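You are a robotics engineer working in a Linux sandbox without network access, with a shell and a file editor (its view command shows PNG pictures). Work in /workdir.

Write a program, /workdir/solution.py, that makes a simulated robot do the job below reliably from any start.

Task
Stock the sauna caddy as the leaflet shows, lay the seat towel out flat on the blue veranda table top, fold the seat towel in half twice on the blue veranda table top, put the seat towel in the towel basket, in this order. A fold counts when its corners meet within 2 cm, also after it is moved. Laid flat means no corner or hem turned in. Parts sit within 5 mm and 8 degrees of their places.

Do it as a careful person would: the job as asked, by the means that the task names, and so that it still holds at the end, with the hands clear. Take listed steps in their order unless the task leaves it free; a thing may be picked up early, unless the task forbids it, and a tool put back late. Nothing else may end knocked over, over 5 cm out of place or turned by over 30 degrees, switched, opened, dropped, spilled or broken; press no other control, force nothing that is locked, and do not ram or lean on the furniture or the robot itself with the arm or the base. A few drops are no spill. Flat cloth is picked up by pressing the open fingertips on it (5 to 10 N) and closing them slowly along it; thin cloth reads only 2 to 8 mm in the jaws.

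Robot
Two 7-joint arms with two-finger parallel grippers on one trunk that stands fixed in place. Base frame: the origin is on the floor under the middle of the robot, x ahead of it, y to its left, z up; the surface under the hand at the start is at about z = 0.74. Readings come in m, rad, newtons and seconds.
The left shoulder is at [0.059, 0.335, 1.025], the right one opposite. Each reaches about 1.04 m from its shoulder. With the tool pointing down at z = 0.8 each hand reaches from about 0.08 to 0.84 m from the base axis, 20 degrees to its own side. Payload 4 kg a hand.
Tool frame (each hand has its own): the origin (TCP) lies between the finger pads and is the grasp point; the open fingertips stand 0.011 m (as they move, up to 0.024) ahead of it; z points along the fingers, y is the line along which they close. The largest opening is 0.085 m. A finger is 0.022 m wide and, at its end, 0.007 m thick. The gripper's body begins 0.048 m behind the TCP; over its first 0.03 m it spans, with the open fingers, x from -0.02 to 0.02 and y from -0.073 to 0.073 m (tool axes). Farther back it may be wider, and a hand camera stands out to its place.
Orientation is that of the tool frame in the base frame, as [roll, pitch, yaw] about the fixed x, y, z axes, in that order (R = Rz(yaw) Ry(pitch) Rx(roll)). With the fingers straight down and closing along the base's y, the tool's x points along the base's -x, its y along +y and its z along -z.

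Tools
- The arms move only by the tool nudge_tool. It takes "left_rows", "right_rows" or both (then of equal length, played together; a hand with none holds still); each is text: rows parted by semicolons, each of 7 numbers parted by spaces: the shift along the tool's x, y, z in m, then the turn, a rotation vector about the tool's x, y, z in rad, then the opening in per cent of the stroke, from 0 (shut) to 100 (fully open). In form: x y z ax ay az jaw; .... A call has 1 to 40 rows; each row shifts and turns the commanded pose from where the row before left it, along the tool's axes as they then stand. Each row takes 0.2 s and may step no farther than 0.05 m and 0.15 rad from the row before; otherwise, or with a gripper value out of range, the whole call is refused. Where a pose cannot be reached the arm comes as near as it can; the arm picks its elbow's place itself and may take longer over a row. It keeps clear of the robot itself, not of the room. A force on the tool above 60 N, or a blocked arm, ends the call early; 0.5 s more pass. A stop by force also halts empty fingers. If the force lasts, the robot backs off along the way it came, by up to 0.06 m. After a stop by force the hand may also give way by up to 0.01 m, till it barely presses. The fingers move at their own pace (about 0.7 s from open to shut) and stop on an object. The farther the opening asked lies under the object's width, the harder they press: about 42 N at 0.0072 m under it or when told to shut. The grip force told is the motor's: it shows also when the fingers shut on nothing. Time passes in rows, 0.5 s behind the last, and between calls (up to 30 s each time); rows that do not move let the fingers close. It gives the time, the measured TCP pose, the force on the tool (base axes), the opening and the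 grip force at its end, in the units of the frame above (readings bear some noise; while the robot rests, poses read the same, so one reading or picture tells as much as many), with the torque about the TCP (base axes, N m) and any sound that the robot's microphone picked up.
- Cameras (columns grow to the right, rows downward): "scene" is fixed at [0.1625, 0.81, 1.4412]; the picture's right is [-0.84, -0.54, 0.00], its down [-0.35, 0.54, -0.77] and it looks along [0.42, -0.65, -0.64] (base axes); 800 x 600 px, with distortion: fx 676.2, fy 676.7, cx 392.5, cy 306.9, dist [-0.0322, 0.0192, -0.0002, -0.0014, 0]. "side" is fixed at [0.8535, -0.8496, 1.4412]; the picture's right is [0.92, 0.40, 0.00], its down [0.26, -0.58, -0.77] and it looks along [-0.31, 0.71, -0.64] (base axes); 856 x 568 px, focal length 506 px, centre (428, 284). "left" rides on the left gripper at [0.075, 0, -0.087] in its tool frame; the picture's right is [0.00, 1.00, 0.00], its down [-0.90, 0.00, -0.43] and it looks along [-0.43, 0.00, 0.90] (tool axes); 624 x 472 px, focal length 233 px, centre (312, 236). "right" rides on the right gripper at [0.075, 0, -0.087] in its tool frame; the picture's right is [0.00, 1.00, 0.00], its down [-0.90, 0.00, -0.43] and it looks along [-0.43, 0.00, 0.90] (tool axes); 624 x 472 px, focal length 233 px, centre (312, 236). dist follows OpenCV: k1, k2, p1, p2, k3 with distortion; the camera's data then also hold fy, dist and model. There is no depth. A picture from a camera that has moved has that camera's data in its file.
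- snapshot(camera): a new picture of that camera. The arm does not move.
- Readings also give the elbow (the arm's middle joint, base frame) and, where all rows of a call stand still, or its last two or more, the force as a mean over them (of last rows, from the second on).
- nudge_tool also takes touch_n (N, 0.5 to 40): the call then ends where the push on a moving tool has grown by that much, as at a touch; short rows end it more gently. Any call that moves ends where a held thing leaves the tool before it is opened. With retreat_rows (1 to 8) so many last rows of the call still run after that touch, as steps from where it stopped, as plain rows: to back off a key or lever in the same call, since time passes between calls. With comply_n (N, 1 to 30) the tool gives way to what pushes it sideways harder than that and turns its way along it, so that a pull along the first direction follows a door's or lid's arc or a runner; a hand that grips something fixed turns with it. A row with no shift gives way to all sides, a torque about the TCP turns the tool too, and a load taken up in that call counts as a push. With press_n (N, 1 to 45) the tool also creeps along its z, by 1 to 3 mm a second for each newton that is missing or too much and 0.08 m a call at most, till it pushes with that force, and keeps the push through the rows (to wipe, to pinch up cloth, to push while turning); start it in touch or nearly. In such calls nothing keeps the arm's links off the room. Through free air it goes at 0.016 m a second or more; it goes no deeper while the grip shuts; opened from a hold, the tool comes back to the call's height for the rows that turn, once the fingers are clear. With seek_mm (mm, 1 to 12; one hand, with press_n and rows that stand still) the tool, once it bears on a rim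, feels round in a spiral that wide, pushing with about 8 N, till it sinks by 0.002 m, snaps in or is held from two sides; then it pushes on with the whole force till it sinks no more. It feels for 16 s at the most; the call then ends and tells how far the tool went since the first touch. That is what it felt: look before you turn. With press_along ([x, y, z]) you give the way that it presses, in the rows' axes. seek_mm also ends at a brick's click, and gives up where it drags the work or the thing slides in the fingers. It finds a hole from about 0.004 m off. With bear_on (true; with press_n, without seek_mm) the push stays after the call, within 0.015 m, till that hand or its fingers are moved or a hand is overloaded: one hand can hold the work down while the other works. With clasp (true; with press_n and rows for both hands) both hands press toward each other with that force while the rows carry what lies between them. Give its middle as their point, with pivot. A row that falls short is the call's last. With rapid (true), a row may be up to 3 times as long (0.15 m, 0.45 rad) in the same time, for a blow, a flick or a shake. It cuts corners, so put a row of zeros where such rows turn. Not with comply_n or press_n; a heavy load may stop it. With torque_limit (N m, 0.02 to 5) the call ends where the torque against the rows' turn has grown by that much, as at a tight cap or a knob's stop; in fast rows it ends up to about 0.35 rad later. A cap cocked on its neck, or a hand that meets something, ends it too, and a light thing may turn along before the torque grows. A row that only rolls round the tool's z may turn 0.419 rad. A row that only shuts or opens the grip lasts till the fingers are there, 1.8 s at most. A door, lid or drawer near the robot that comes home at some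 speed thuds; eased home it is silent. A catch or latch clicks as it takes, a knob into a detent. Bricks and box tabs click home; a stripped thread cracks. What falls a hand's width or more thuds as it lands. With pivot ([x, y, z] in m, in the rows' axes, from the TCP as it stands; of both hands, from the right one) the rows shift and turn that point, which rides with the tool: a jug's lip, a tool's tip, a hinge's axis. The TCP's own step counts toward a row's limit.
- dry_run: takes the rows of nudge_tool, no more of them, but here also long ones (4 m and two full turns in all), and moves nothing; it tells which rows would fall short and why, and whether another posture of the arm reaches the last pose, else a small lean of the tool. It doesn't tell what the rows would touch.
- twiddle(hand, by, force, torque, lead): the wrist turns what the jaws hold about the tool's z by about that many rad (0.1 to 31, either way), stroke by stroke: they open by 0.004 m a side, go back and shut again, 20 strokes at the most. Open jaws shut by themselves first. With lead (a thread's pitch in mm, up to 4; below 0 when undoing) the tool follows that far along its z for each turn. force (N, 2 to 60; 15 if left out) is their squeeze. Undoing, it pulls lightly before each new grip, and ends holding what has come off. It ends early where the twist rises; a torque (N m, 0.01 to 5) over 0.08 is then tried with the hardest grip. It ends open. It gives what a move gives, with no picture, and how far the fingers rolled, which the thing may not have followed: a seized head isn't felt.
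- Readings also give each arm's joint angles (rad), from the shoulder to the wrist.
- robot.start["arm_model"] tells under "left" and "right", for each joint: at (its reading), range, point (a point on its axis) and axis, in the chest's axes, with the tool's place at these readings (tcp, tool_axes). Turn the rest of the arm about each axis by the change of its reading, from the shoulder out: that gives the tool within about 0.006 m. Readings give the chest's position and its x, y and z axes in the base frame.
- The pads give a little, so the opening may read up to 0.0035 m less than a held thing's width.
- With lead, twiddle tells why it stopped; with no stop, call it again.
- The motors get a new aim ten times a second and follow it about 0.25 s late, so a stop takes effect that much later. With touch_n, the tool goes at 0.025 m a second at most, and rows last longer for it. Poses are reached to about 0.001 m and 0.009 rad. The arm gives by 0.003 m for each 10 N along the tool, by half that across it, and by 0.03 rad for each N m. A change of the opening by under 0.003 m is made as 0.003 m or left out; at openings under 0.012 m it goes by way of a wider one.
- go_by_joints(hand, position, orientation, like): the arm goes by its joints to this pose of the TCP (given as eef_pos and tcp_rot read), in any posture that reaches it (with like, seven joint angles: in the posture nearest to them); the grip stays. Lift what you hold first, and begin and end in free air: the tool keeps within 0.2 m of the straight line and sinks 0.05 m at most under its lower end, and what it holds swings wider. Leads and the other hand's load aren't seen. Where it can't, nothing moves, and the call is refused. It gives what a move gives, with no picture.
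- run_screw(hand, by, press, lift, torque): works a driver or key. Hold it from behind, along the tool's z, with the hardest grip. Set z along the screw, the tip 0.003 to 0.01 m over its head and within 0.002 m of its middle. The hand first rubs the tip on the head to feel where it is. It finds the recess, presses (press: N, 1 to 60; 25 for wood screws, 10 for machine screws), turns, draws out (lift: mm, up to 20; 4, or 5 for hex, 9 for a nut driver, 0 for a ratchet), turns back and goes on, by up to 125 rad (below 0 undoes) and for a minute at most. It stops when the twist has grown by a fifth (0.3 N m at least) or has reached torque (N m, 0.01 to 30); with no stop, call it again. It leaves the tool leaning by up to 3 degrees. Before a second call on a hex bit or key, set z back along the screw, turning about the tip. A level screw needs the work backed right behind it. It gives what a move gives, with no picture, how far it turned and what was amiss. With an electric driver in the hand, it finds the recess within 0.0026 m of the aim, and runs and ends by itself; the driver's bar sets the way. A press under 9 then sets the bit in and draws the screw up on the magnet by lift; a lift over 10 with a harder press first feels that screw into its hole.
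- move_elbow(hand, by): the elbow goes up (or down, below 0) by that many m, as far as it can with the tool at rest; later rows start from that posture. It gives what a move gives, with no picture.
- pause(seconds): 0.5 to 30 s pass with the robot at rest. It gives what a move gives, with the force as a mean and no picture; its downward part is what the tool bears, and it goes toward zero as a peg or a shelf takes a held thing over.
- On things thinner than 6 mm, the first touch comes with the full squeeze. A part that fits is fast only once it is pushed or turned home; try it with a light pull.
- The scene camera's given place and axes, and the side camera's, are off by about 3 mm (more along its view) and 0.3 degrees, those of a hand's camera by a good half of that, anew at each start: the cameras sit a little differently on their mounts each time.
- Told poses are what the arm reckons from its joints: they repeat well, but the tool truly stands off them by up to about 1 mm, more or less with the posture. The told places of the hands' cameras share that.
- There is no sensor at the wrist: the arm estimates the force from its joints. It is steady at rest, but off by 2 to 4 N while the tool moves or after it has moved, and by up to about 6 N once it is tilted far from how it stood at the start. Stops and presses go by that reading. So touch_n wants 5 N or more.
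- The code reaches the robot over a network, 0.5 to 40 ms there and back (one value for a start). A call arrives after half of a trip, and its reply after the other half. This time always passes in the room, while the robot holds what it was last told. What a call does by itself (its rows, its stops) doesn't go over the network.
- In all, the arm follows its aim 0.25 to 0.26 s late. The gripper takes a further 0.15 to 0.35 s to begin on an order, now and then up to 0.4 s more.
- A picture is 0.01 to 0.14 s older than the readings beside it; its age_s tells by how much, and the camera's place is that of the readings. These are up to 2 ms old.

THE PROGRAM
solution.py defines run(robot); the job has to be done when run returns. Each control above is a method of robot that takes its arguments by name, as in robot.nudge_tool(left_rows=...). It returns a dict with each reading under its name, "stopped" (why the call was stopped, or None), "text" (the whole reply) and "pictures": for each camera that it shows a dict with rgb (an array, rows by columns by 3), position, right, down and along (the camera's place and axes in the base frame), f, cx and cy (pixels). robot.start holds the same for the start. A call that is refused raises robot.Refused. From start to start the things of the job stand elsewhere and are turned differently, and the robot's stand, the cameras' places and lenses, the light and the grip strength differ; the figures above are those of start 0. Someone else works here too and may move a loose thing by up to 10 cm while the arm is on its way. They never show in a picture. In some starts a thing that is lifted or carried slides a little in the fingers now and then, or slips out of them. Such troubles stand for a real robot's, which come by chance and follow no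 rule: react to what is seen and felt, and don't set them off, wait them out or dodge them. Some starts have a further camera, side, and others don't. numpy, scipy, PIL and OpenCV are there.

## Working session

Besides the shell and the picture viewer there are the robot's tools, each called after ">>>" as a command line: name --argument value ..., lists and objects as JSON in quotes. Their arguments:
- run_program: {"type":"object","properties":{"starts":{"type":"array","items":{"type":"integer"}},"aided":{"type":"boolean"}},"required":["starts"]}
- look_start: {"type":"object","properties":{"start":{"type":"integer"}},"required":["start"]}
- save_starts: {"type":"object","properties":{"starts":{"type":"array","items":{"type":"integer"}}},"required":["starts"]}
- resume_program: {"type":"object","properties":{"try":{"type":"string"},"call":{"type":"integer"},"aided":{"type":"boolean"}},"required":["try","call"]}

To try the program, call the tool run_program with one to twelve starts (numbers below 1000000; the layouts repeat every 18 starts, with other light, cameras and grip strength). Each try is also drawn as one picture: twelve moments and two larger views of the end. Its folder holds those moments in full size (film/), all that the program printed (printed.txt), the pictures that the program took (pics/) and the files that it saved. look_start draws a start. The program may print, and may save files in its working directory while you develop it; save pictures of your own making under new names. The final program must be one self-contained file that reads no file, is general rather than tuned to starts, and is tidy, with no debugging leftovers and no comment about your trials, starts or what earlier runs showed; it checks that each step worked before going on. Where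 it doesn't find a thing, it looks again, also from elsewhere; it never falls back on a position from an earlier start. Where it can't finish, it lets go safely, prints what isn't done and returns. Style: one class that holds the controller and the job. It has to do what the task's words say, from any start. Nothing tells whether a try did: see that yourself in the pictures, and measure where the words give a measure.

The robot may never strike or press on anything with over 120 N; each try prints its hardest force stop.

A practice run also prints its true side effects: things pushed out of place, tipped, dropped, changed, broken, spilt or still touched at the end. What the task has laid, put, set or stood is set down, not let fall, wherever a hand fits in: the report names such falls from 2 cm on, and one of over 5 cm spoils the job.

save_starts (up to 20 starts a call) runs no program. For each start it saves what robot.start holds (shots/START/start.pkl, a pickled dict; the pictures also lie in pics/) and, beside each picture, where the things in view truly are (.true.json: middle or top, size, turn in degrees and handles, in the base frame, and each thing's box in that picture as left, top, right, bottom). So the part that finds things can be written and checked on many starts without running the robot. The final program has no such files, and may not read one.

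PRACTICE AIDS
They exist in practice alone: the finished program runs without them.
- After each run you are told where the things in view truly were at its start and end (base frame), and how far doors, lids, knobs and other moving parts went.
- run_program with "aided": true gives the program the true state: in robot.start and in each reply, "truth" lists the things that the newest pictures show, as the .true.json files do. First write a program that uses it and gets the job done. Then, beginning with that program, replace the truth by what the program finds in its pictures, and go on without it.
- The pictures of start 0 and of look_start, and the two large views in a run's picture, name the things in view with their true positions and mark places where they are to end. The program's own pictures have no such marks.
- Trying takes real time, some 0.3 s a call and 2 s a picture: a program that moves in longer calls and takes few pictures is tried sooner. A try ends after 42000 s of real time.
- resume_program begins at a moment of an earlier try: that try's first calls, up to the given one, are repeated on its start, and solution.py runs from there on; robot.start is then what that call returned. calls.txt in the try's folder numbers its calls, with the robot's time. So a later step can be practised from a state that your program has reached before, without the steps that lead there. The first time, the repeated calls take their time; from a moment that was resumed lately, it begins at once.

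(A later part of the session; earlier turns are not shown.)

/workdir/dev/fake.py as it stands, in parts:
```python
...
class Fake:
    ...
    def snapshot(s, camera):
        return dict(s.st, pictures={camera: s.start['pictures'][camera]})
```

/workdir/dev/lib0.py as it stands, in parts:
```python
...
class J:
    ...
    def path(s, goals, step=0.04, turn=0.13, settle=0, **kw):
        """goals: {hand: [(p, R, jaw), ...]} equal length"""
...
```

View /workdir/v/seq1.png

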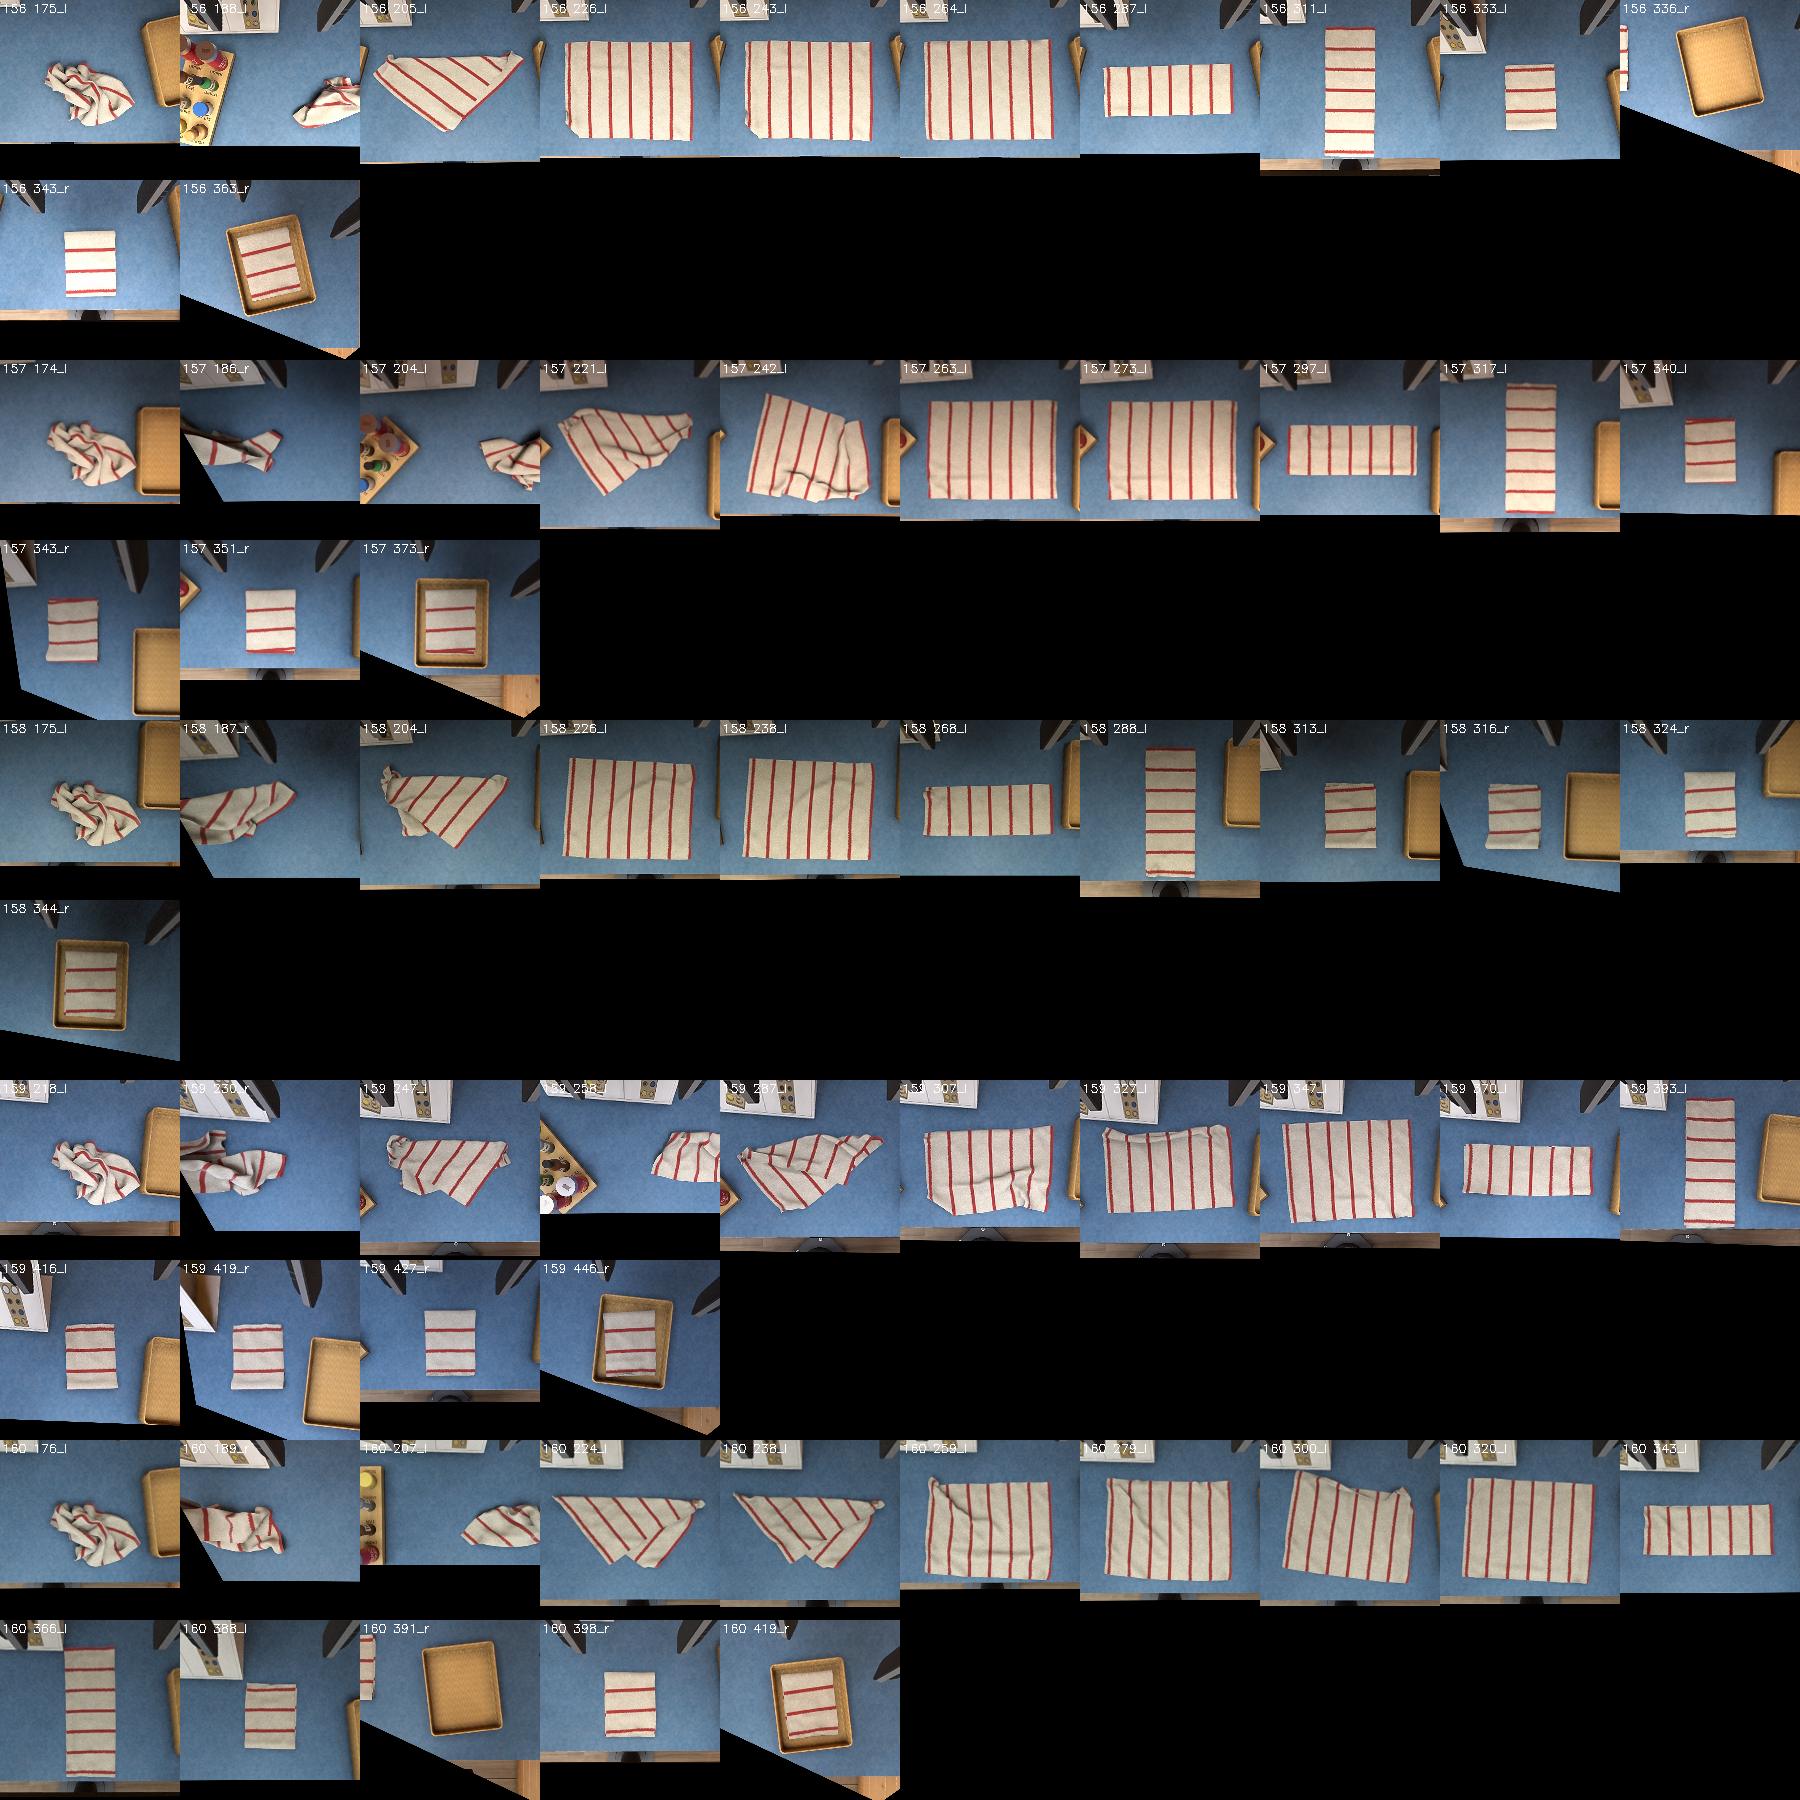

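View /workdir/v/seq2.png

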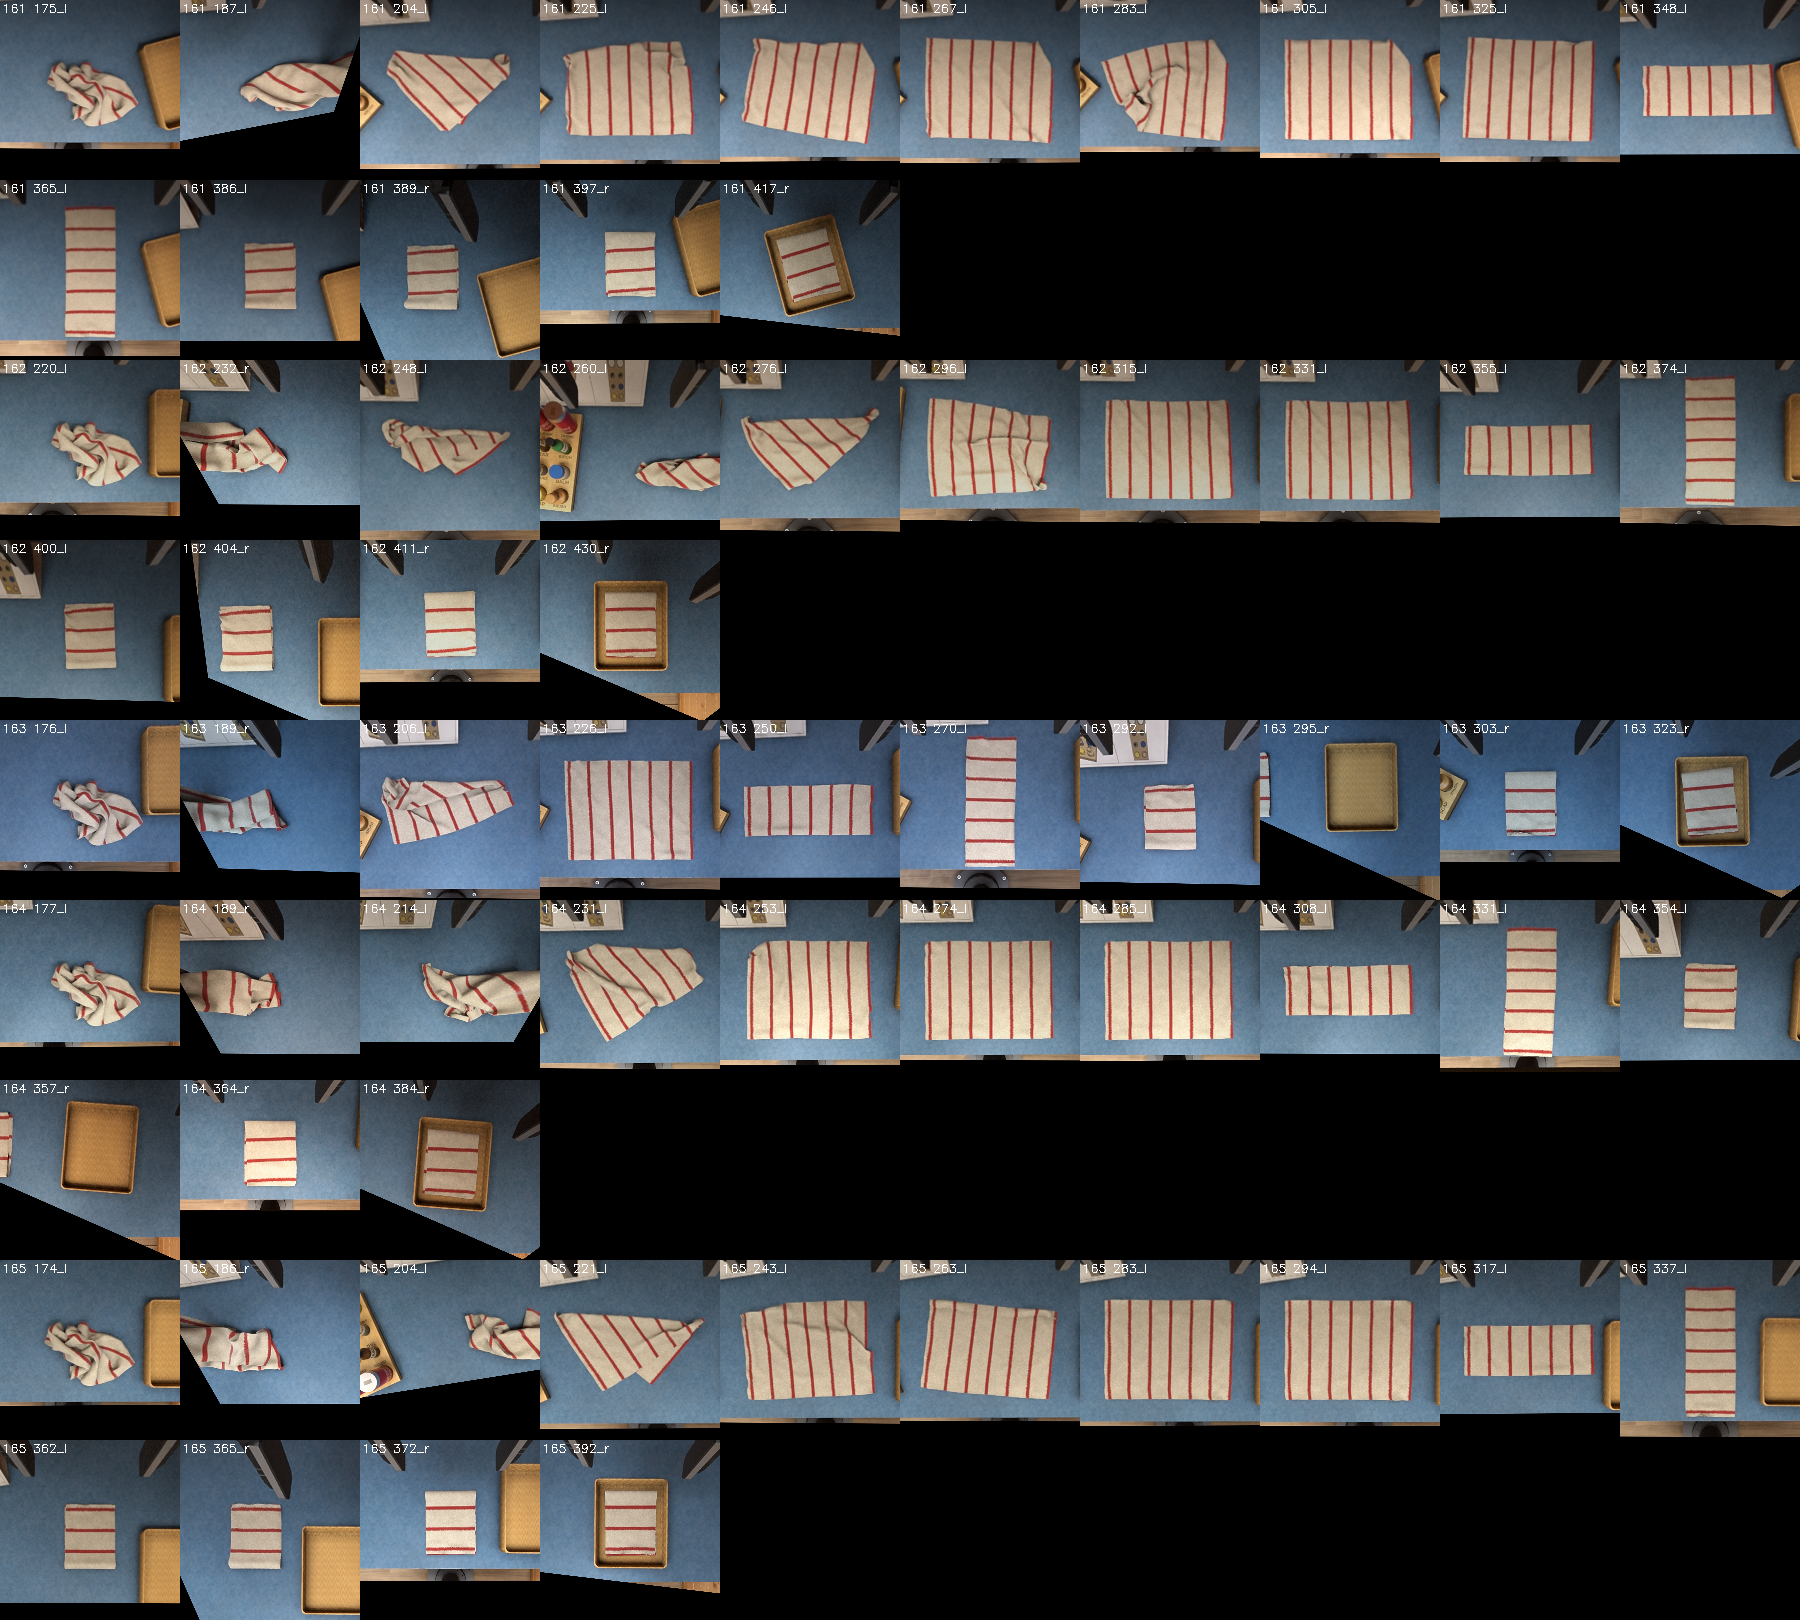

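```bash
cd /workdir; for s in 159 162; do echo == $s; head -75 runs/170_start$s/calls.txt | awk '{printf "%s:%s:%s ", $1,$2,substr($4,1,4)} END{print ""}'; done; python3 - <<'EOF'
import glob,os,cv2,numpy as np
for s in (159,162):
    ps=sorted(glob.glob(f'/workdir/runs/170_start{s}/pics/*left.png'),key=lambda p:int(os.path.basename(p).split('_')[0]))[1:31]
    ims=[]
    for p in ps:
        im=cv2.resize(cv2.imread(p),(312,236),interpolation=cv2.INTER_AREA); cv2.putText(im,os.path.basename(p),(3,14),0,.5,(255,255,255)); ims.append(im)
    cv2.imwrite(f'/workdir/v/c{s}.png',np.vstack([np.hstack(ims[i:i+6]) for i in range(0,30,6)]))
EOF
```

```text
== 159
1:1.3:nudg 2:3.3:go_b 3:4.2:nudg 4:5.9:go_b 5:7.4:nudg 6:7.4:snap 7:9.2:nudg 8:9.3:snap 9:11.2:nudg 10:11.2:snap 11:13.1:nudg 12:13.2:snap 13:15.7:nudg 14:15.8:snap 15:21.2:nudg 16:21.3:snap 17:24.8:nudg 18:24.9:snap 19:28.5:nudg 20:28.5:snap 21:44.2:nudg 22:44.3:snap 23:45.1:nudg 24:48.0:nudg 25:49.4:nudg 26:50.6:nudg 27:53.1:nudg 28:53.1:snap 29:54.3:nudg 30:54.4:snap 31:55.6:nudg 32:57.7:nudg 33:59.0:nudg 34:60.0:nudg 35:60.0:snap 36:64.5:nudg 37:64.5:snap 38:65.3:nudg 39:68.4:nudg 40:69.9:nudg 41:71.1:nudg 42:72.5:nudg 43:73.7:nudg 44:84.2:go_b 45:86.1:nudg 46:86.2:snap 47:87.9:nudg 48:88.0:snap 49:90.6:nudg 50:90.6:snap 51:93.2:nudg 52:93.2:snap 53:95.7:nudg 54:95.8:snap 55:114.9:nudg 56:115.0:snap 57:116.5:nudg 58:119.4:nudg 59:121.2:nudg 60:122.3:nudg 61:125.5:nudg 62:125.6:snap 63:126.8:nudg 64:126.8:snap 65:128.1:nudg 66:129.7:nudg 67:131.0:nudg 68:132.1:nudg 69:132.1:snap 70:135.8:nudg 71:135.8:snap 72:136.7:nudg 73:140.3:nudg 74:141.7:nudg 75:143.6:nudg 
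== 162
1:1.8:go_b 2:4.1:go_b 3:5.6:nudg 4:5.7:snap 5:7.5:nudg 6:7.5:snap 7:9.5:nudg 8:9.5:snap 9:11.5:nudg 10:11.5:snap 11:14.0:nudg 12:14.1:snap 13:19.2:nudg 14:19.2:snap 15:22.8:nudg 16:22.9:snap 17:26.5:nudg 18:26.5:snap 19:42.0:nudg 20:42.1:snap 21:42.9:nudg 22:45.8:nudg 23:47.6:nudg 24:48.7:nudg 25:50.5:nudg 26:52.8:nudg 27:54.1:nudg 28:55.1:nudg 29:56.4:nudg 30:63.7:go_b 31:65.4:nudg 32:65.5:snap 33:67.2:nudg 34:67.3:snap 35:69.3:nudg 36:69.3:snap 37:71.1:nudg 38:71.2:snap 39:73.7:nudg 40:73.8:snap 41:93.1:nudg 42:93.1:snap 43:93.9:nudg 44:96.9:nudg 45:98.6:nudg 46:99.9:nudg 47:101.6:nudg 48:104.0:nudg 49:105.1:nudg 50:106.1:nudg 51:107.4:nudg 52:112.2:go_b 53:113.5:nudg 54:113.6:snap 55:115.2:nudg 56:115.2:snap 57:117.2:nudg 58:117.2:snap 59:119.1:nudg 60:119.2:snap 61:121.7:nudg 62:121.7:snap 63:138.3:nudg 64:138.4:snap 65:139.2:nudg 66:142.4:nudg 67:144.4:nudg 68:145.6:nudg 69:148.6:nudg 70:148.6:snap 71:150.0:nudg 72:150.0:snap 73:151.2:nudg 74:153.1:nudg 75:154.5:nudg 
```

View /workdir/v/c162.png

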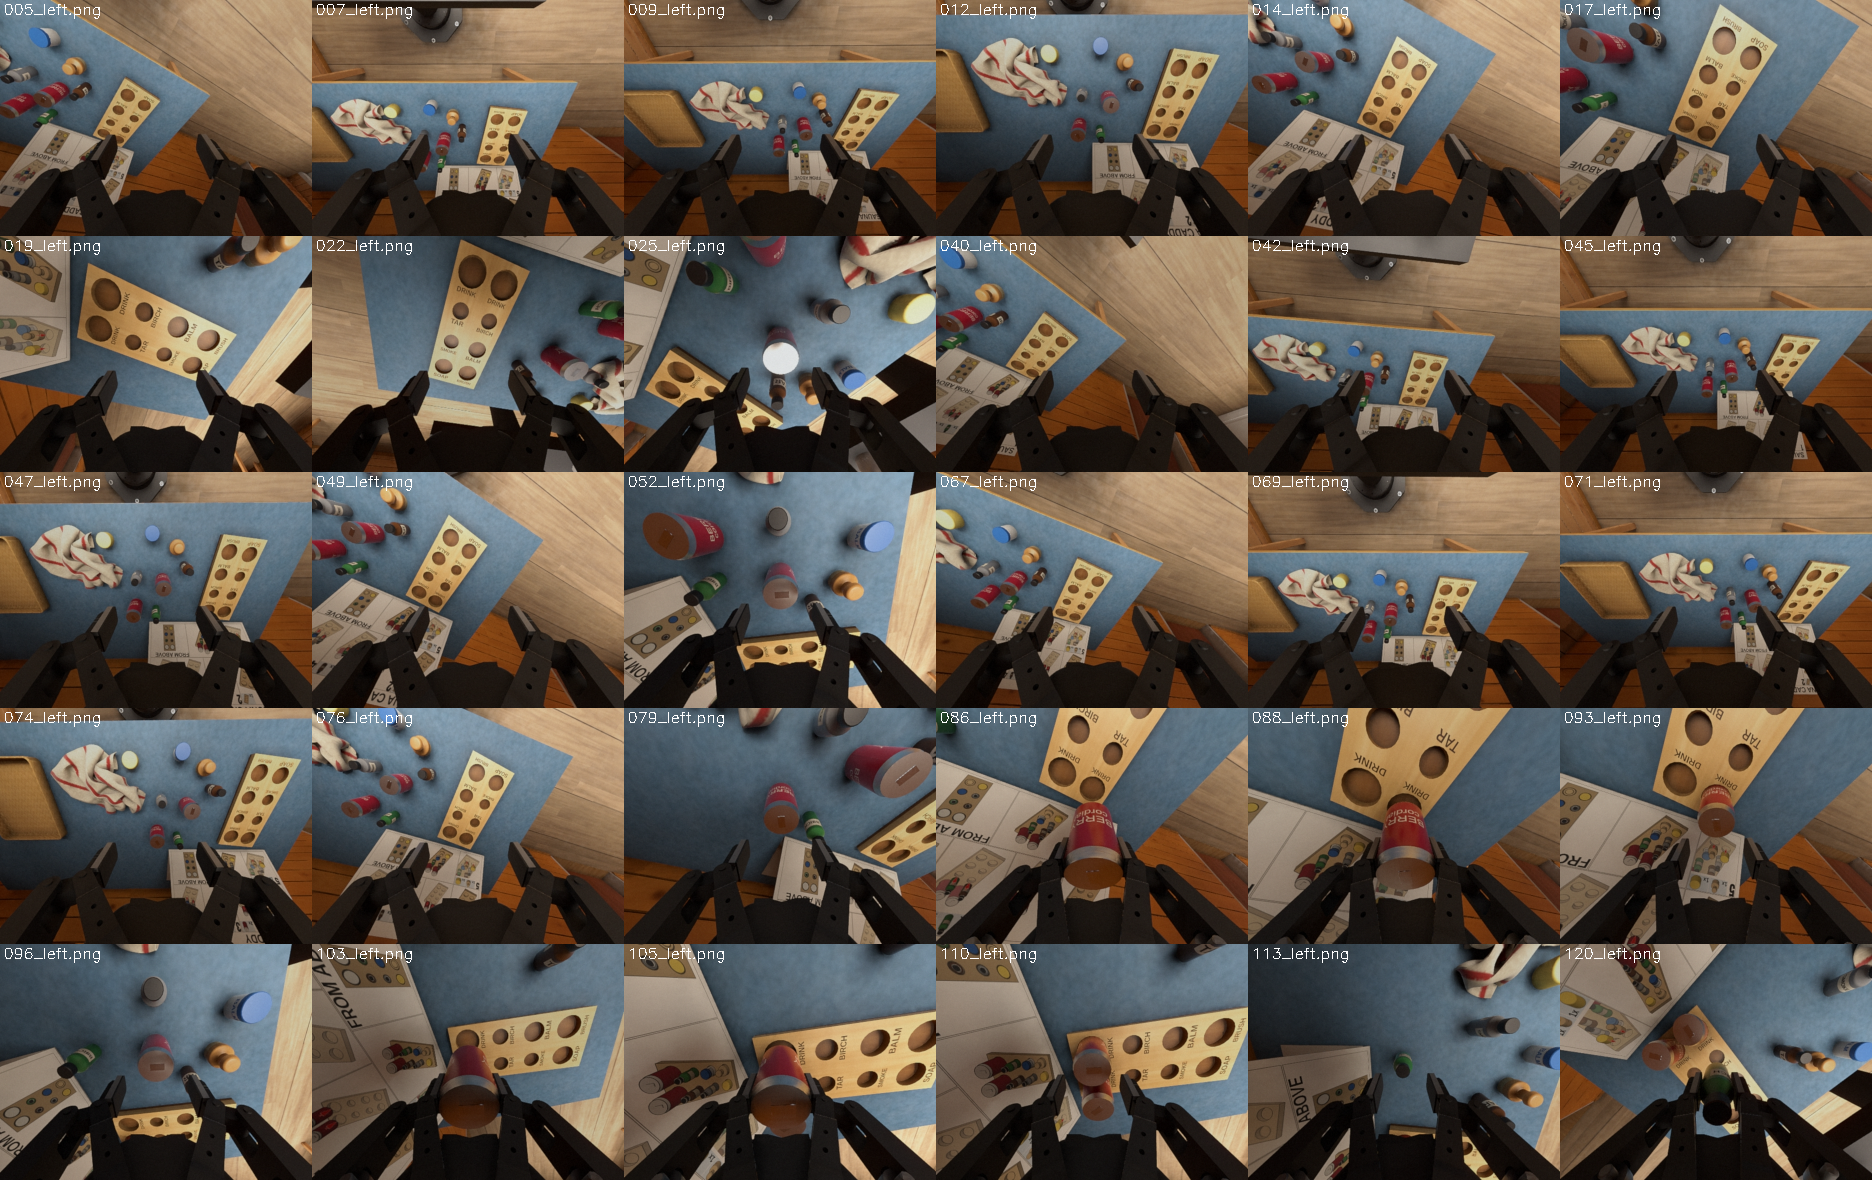

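View /workdir/v/c159.png

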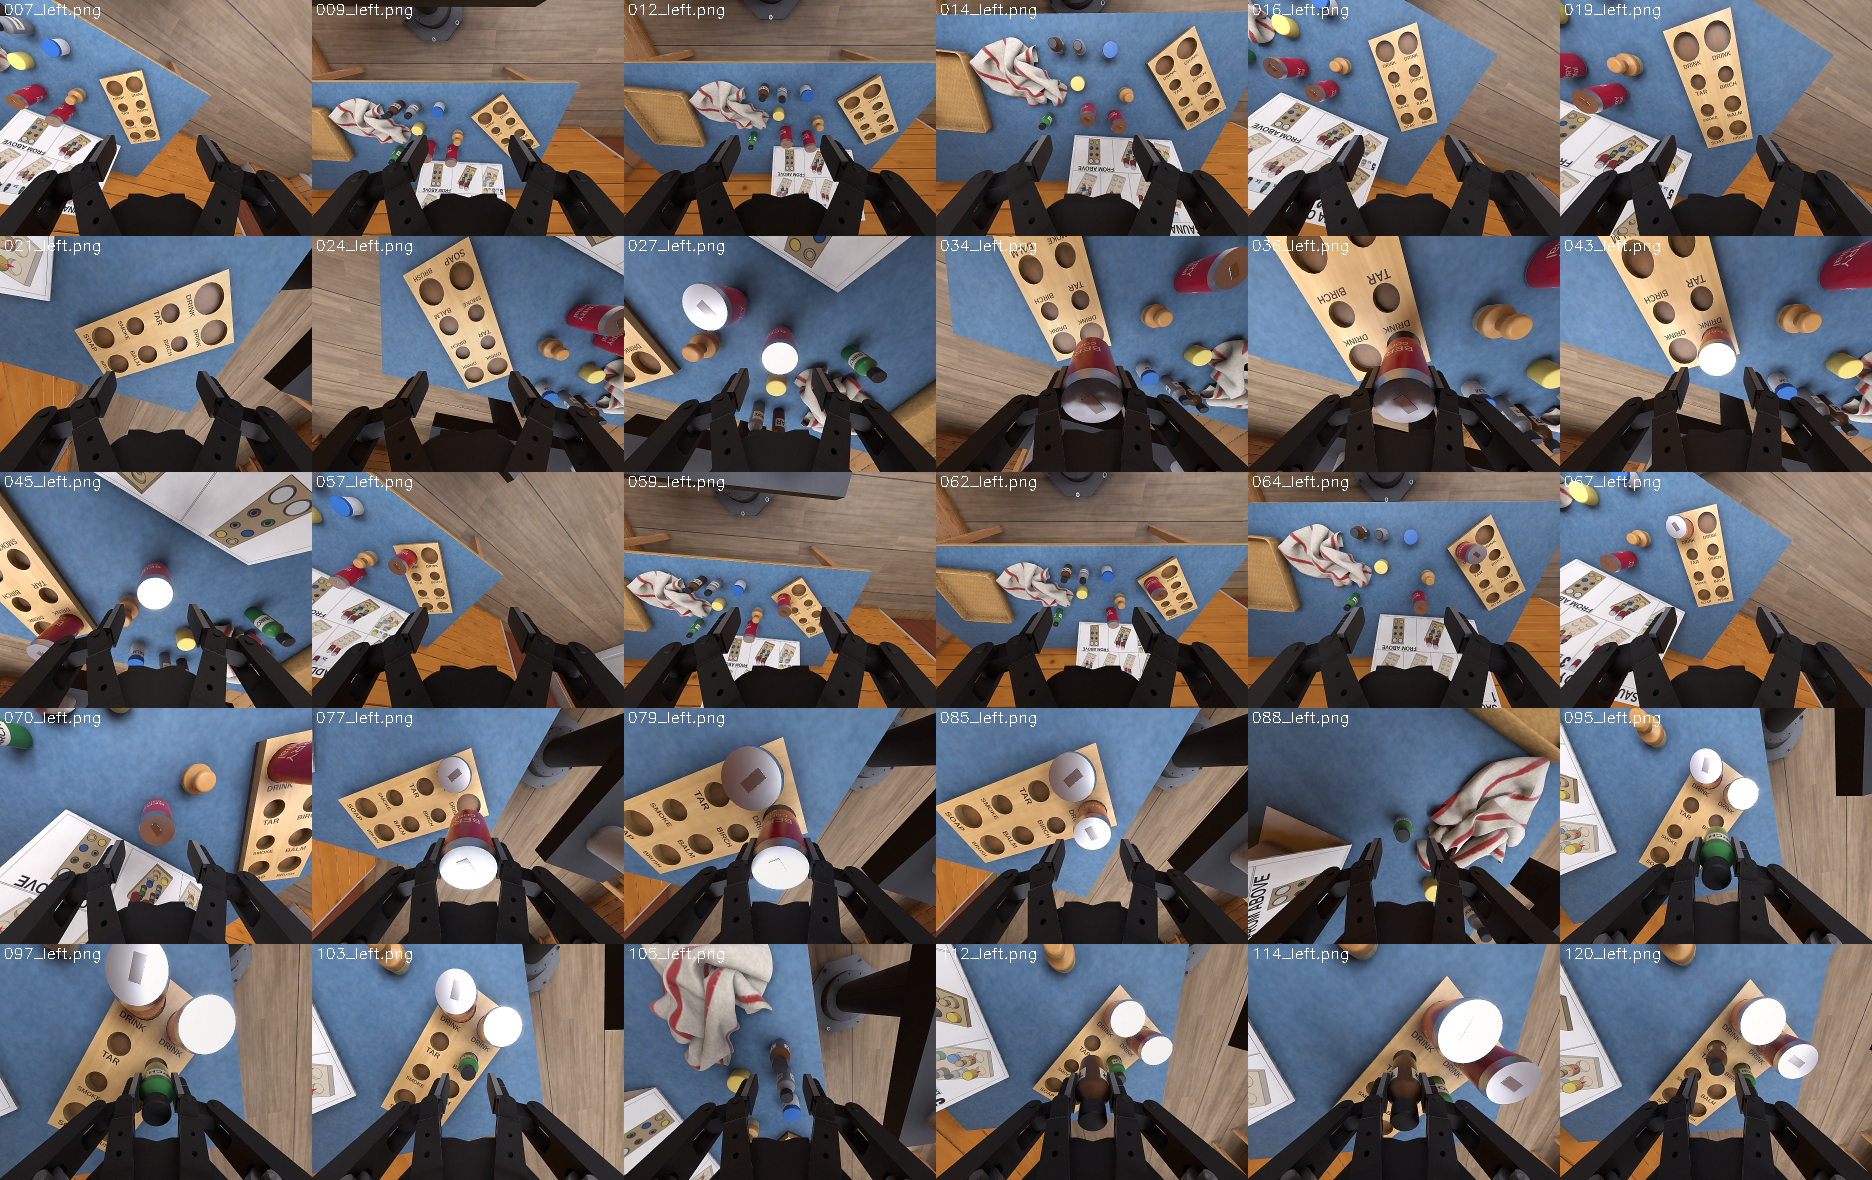

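```bash
cd /workdir; cmp solution.py dev/solution_170.py && echo saved; sed -n 75,200p runs/170_start159/calls.txt | awk '{printf "%s:%s:%s ", $1,$2,substr($4,1,4)} END{print ""}'; cat > solution.py <<'EOF'
def run(robot):
    s = robot.start
    print(s["stopped"]); print(s["text"])
    print({k: v for k, v in s.items() if k.startswith("left")})
    robot.snapshot(camera="left")
EOF
cp solution.py dev/say.py
```

```text
saved
75:143.6:nudg 76:147.8:nudg 77:147.8:snap 78:149.0:nudg 79:149.0:snap 80:150.2:nudg 81:152.2:nudg 82:153.5:nudg 83:154.5:nudg 84:154.5:snap 85:158.3:nudg 86:158.3:snap 87:159.1:nudg 88:162.5:nudg 89:164.1:nudg 90:165.9:nudg 91:168.8:nudg 92:168.8:snap 93:170.0:nudg 94:170.1:snap 95:171.3:nudg 96:173.3:nudg 97:174.6:nudg 98:175.6:nudg 99:175.6:snap 100:178.1:nudg 101:178.1:snap 102:178.9:nudg 103:182.8:nudg 104:184.6:nudg 105:185.9:nudg 106:187.0:nudg 107:188.2:nudg 108:193.7:go_b 109:195.0:nudg 110:195.1:snap 111:196.7:nudg 112:196.7:snap 113:199.2:nudg 114:199.3:snap 115:201.8:nudg 116:201.9:snap 117:204.4:nudg 118:204.4:snap 119:215.5:nudg 120:215.5:snap 121:216.3:nudg 122:220.1:nudg 123:221.9:nudg 124:223.1:nudg 125:225.6:nudg 126:225.6:snap 127:226.8:nudg 128:226.8:snap 129:228.1:nudg 130:230.0:nudg 131:231.1:nudg 132:232.0:nudg 133:232.1:snap 134:235.3:nudg 135:235.3:snap 136:236.2:nudg 137:239.5:nudg 138:241.4:nudg 139:242.6:nudg 140:245.6:nudg 141:245.6:snap 142:246.8:nudg 143:246.8:snap 144:248.1:nudg 145:250.0:nudg 146:251.3:nudg 147:252.4:nudg 148:252.4:snap 149:256.2:nudg 150:256.2:snap 151:257.0:nudg 152:261.1:nudg 153:263.1:nudg 154:265.0:nudg 155:268.7:nudg 156:268.8:snap 157:270.0:nudg 158:270.1:snap 159:271.3:nudg 160:273.2:nudg 161:274.6:nudg 162:276.5:nudg 163:276.5:snap 164:279.8:nudg 165:279.8:snap 166:280.6:nudg 167:285.4:nudg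 168:287.5:nudg 169:289.3:nudg 170:292.6:nudg 171:292.6:snap 172:293.8:nudg 173:293.9:snap 174:295.1:nudg 175:297.0:nudg 176:298.1:nudg 177:299.2:nudg 178:299.3:snap 179:303.1:nudg 180:304.6:nudg 181:304.7:snap 182:306.7:nudg 183:306.7:snap 184:309.0:nudg 185:310.0:nudg 186:312.6:nudg 187:312.6:snap 188:315.1:nudg 189:320.1:nudg 190:322.6:nudg 191:325.4:nudg 192:327.9:nudg 193:330.0:nudg 194:332.5:nudg 195:338.5:nudg 196:341.9:nudg 197:342.0:snap 198:347.8:nudg 199:350.3:nudg 200:353.0:nudg 
```

>>> resume_program --try "170_start162" --call 25

```text
start 162: the program ran to its end; ended at 51 s after 1 calls; force stops 0; side effects: caddy can is still touched; picture: runs/171_start162/film.png
truly, at the start (base frame, m): sauna caddy middle [0.624, 0.397, 0.751], turned -97.0 degrees; brown scent bottle middle [0.557, 0.236, 0.785], turned -179.0 degrees; green scent bottle middle [0.739, 0.134, 0.785], turned -42.0 degrees; grey scent bottle middle [0.589, 0.069, 0.785], turned 160.0 degrees; foot balm pot middle [0.453, 0.125, 0.766], turned 87.0 degrees; round yellow soap middle [0.47, -0.024, 0.758], turned 64.0 degrees; round bath brush middle [0.493, 0.202, 0.773], turned 22.0 degrees; berry cordial can middle [0.609, 0.159, 0.786], turned -103.0 degrees; berry cordial can middle [0.716, 0.054, 0.786], turned 119.0 degrees; seat towel middle [0.546, -0.115, 0.759], its own corners [[0.556, -0.01, 0.741], [0.611, -0.158, 0.741], [0.492, -0.231, 0.742], [0.447, -0.064, 0.756]], 27% lying open; blue veranda table top top [0.72, -0.05, 0.74], turned -90.0 degrees; towel basket top [0.595, -0.42, 0.745], turned -90.0 degrees; towel basket middle [0.595, -0.42, 0.76], turned -90.0 degrees
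truly, at the end (base frame, m): sauna caddy middle [0.624, 0.397, 0.751], turned -97.0 degrees; brown scent bottle middle [0.557, 0.236, 0.785], turned -179.0 degrees; green scent bottle middle [0.739, 0.134, 0.785], turned -42.0 degrees; grey scent bottle middle [0.589, 0.069, 0.785], turned 160.0 degrees; foot balm pot middle [0.453, 0.125, 0.766], turned 87.0 degrees; round yellow soap middle [0.47, -0.024, 0.758], turned 64.0 degrees; round bath brush middle [0.493, 0.202, 0.773], turned 22.0 degrees; berry cordial can middle [0.61, 0.158, 0.82], turned -103.0 degrees; berry cordial can middle [0.716, 0.054, 0.786], turned 119.0 degrees; seat towel middle [0.546, -0.115, 0.759], its own corners [[0.556, -0.01, 0.741], [0.611, -0.158, 0.741], [0.492, -0.231, 0.742], [0.447, -0.064, 0.756]], 27% lying open; blue veranda table top top [0.72, -0.05, 0.74], turned -90.0 degrees; towel basket top [0.595, -0.42, 0.745], turned -90.0 degrees; sauna caddy leaflet middle [0.911, 0.313, 0.873], turned -91.0 degrees; towel basket middle [0.595, -0.42, 0.76], turned -90.0 degrees
None
t: 50.5
left_eef_pos: [0.6095, 0.1582, 0.8442]
left_tcp_rot: [-3.141, -0.003, -0.918]
left_ft_force: [-0.1, 1.9, -1.1]
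left_wrist_torque: [-0.19, 0.04, 0.06]
left_gripper_width: 0.0508
left_finger_force: 18.1
left_joint angles: [0.18, 0.827, -0.23, 1.292, 0.195, 1.042, 0.482]
left_elbow: [0.3652, 0.2799, 1.3109]
right_eef_pos: [0.3998, -0.3003, 1.1199]
right_tcp_rot: [3.142, 0.0, 2.938]
right_ft_force: [0.5, 0.2, 0.3]
right_wrist_torque: [-0.12, 0.03, -0.08]
right_gripper_width: 0.0852
right_finger_force: 0.1
right_joint angles: [-0.51, 0.101, -0.665, 1.538, 0.063, 1.524, 2.784]
right_elbow: [0.0899, -0.3551, 1.4438]
left joints allow a turn about the tool's z of: [2.967, -4.189]
chest position: [-0.0, 0.0, 1.0247]
chest axes: [[1.0, 0.0, 0.0], [0.0, 1.0, 0.0], [0.0, 0.0, 1.0]]
{'left_eef_pos': [0.6095, 0.1582, 0.8442], 'left_tcp_rot': [-3.141, -0.003, -0.918], 'left_ft_force': [-0.1, 1.9, -1.1], 'left_wrist_torque': [-0.19, 0.04, 0.06], 'left_gripper_width': 0.0508, 'left_finger_force': 18.1, 'left_joint angles': [0.18, 0.827, -0.23, 1.292, 0.195, 1.042, 0.482], 'left_elbow': [0.3652, 0.2799, 1.3109], "left joints allow a turn about the tool's z of": [2.967, -4.189]}
```

>>> resume_program --try "170_start162" --call 47

```text
start 162: the program ran to its end; ended at 102 s after 1 calls; force stops 0; side effects: caddy can is still touched; picture: runs/172_start162/film.png
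truly, at the start (base frame, m): sauna caddy middle [0.624, 0.397, 0.751], turned -97.0 degrees; brown scent bottle middle [0.557, 0.236, 0.785], turned -179.0 degrees; green scent bottle middle [0.739, 0.134, 0.785], turned -42.0 degrees; grey scent bottle middle [0.589, 0.069, 0.785], turned 160.0 degrees; foot balm pot middle [0.453, 0.125, 0.766], turned 87.0 degrees; round yellow soap middle [0.47, -0.024, 0.758], turned 64.0 degrees; round bath brush middle [0.493, 0.202, 0.773], turned 22.0 degrees; berry cordial can middle [0.609, 0.159, 0.786], turned -103.0 degrees; berry cordial can middle [0.716, 0.054, 0.786], turned 119.0 degrees; seat towel middle [0.546, -0.115, 0.759], its own corners [[0.556, -0.01, 0.741], [0.611, -0.158, 0.741], [0.492, -0.231, 0.742], [0.447, -0.064, 0.756]], 27% lying open; blue veranda table top top [0.72, -0.05, 0.74], turned -90.0 degrees; towel basket top [0.595, -0.42, 0.745], turned -90.0 degrees; towel basket middle [0.595, -0.42, 0.76], turned -90.0 degrees
truly, at the end (base frame, m): sauna caddy middle [0.624, 0.397, 0.751], turned -97.0 degrees; brown scent bottle middle [0.557, 0.236, 0.785], turned -179.0 degrees; green scent bottle middle [0.739, 0.134, 0.785], turned -42.0 degrees; grey scent bottle middle [0.589, 0.069, 0.785], turned 160.0 degrees; foot balm pot middle [0.453, 0.125, 0.766], turned 87.0 degrees; round yellow soap middle [0.47, -0.024, 0.758], turned 64.0 degrees; round bath brush middle [0.493, 0.202, 0.773], turned 22.0 degrees; berry cordial can middle [0.61, 0.159, 0.821], turned -102.0 degrees; berry cordial can middle [0.716, 0.054, 0.786], turned 119.0 degrees; seat towel middle [0.546, -0.115, 0.759], its own corners [[0.556, -0.01, 0.741], [0.611, -0.158, 0.741], [0.492, -0.231, 0.742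], [0.447, -0.064, 0.756]], 27% lying open; blue veranda table top top [0.72, -0.05, 0.74], turned -90.0 degrees; towel basket top [0.595, -0.42, 0.745], turned -90.0 degrees; sauna caddy leaflet middle [0.911, 0.313, 0.873], turned -91.0 degrees; towel basket middle [0.595, -0.42, 0.76], turned -90.0 degrees
None
t: 101.6
left_eef_pos: [0.6095, 0.1583, 0.8451]
left_tcp_rot: [-3.141, 0.004, -1.833]
left_ft_force: [-1.4, 0.8, 0.6]
left_wrist_torque: [-0.07, -0.18, 0.02]
left_gripper_width: 0.0508
left_finger_force: 18.2
left_joint angles: [0.087, 0.859, -0.426, 1.279, 0.367, 1.079, 1.278]
left_elbow: [0.3762, 0.3079, 1.3009]
right_eef_pos: [0.3998, -0.3003, 1.1199]
right_tcp_rot: [3.142, 0.0, 2.938]
right_ft_force: [0.6, -1.2, 0.1]
right_wrist_torque: [0.13, 0.14, -0.02]
right_gripper_width: 0.0852
right_finger_force: 0.1
right_joint angles: [-0.51, 0.101, -0.663, 1.538, 0.063, 1.524, 2.784]
right_elbow: [0.0899, -0.3551, 1.4438]
left joints allow a turn about the tool's z of: [2.094, -5.236]
chest position: [-0.0, 0.0, 1.0247]
chest axes: [[1.0, 0.0, 0.0], [0.0, 1.0, 0.0], [0.0, 0.0, 1.0]]
{'left_eef_pos': [0.6095, 0.1583, 0.8451], 'left_tcp_rot': [-3.141, 0.004, -1.833], 'left_ft_force': [-1.4, 0.8, 0.6], 'left_wrist_torque': [-0.07, -0.18, 0.02], 'left_gripper_width': 0.0508, 'left_finger_force': 18.2, 'left_joint angles': [0.087, 0.859, -0.426, 1.279, 0.367, 1.079, 1.278], 'left_elbow': [0.3762, 0.3079, 1.3009], "left joints allow a turn about the tool's z of": [2.094, -5.236]}
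```

>>> resume_program --try "170_start159" --call 41

```text
start 159: the program ran to its end; ended at 71 s after 1 calls; force stops 0; side effects: none; picture: runs/173_start159/film.png
truly, at the start (base frame, m): sauna caddy middle [0.575, 0.432, 0.751], turned 130.0 degrees; brown scent bottle middle [0.452, 0.006, 0.785], turned 74.0 degrees; green scent bottle middle [0.684, -0.064, 0.785], turned 176.0 degrees; grey scent bottle middle [0.457, 0.066, 0.785], turned 70.0 degrees; foot balm pot middle [0.464, 0.151, 0.766], turned 89.0 degrees; round yellow soap middle [0.558, 0.054, 0.758], turned -31.0 degrees; round bath brush middle [0.597, 0.216, 0.773], turned -114.0 degrees; berry cordial can middle [0.685, 0.188, 0.786], turned -30.0 degrees; berry cordial can middle [0.657, 0.086, 0.786], turned -31.0 degrees; seat towel middle [0.546, -0.115, 0.759], its own corners [[0.556, -0.01, 0.741], [0.611, -0.158, 0.741], [0.492, -0.23, 0.742], [0.447, -0.064, 0.756]], 27% lying open; blue veranda table top top [0.72, -0.05, 0.74], turned -90.0 degrees; towel basket top [0.59, -0.401, 0.745], turned -96.0 degrees; sauna caddy leaflet middle [0.884, 0.228, 0.873], turned -94.0 degrees; towel basket middle [0.59, -0.401, 0.76], turned -96.0 degrees
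truly, at the end (base frame, m): sauna caddy middle [0.575, 0.432, 0.751], turned 130.0 degrees; brown scent bottle middle [0.452, 0.006, 0.785], turned 74.0 degrees; green scent bottle middle [0.684, -0.064, 0.785], turned 176.0 degrees; grey scent bottle middle [0.457, 0.066, 0.785], turned 70.0 degrees; foot balm pot middle [0.464, 0.151, 0.766], turned 89.0 degrees; round yellow soap middle [0.558, 0.054, 0.758], turned -31.0 degrees; round bath brush middle [0.597, 0.216, 0.773], turned -114.0 degrees; berry cordial can middle [0.683, 0.189, 0.786], turned -30.0 degrees; berry cordial can middle [0.507, 0.326, 0.794], turned -31.0 degrees; seat towel middle [0.546, -0.115, 0.759], its own corners [[0.556, -0.01, 0.741], [0.611, -0.158, 0.741], [0.492, -0.23, 0.742], [0.447, -0.064, 0.756]], 27% lying open; blue veranda table top top [0.72, -0.05, 0.74], turned -90.0 degrees; towel basket top [0.59, -0.401, 0.745], turned -96.0 degrees; sauna caddy leaflet middle [0.884, 0.228, 0.873], turned -94.0 degrees; towel basket middle [0.59, -0.401, 0.76], turned -96.0 degrees
stopped in row 3 (left hand): the held thing left the tool; the commanded pose is now the measured one
t: 71.1
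left_eef_pos: [0.6855, 0.187, 0.94]
left_tcp_rot: [-3.136, 0.005, 0.4]
left_ft_force: [-1.0, 0.2, -0.8]
left_wrist_torque: [0.15, -0.16, 0.23]
left_gripper_width: 0.0461
left_finger_force: 0.0
left_joint angles: [0.264, 0.904, 0.119, 0.78, -0.093, 1.468, -0.579]
left_elbow: [0.381, 0.249, 1.2841]
right_eef_pos: [0.4002, -0.2998, 1.1201]
right_tcp_rot: [3.139, -0.002, 2.941]
right_ft_force: [0.6, 0.0, -0.5]
right_wrist_torque: [0.06, 0.13, -0.02]
right_gripper_width: 0.0852
right_finger_force: 0.1
right_joint angles: [-0.36, 0.089, -0.489, 1.541, 0.04, 1.524, 2.812]
right_elbow: [0.0902, -0.3479, 1.444]
left joints allow a turn about the tool's z of: [4.014, -2.618]
chest position: [-0.0001, -0.0, 1.0247]
chest axes: [[1.0, 0.0, 0.0], [0.0, 1.0, 0.0], [0.0, 0.0, 1.0]]
stopped in row 3 (left hand): the held thing left the tool; the commanded pose is now the measured one
{'left_eef_pos': [0.6855, 0.187, 0.94], 'left_tcp_rot': [-3.136, 0.005, 0.4], 'left_ft_force': [-1.0, 0.2, -0.8], 'left_wrist_torque': [0.15, -0.16, 0.23], 'left_gripper_width': 0.0461, 'left_finger_force': 0.0, 'left_joint angles': [0.264, 0.904, 0.119, 0.78, -0.093, 1.468, -0.579], 'left_elbow': [0.381, 0.249, 1.2841], "left joints allow a turn about the tool's z of": [4.014, -2.618]}
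```

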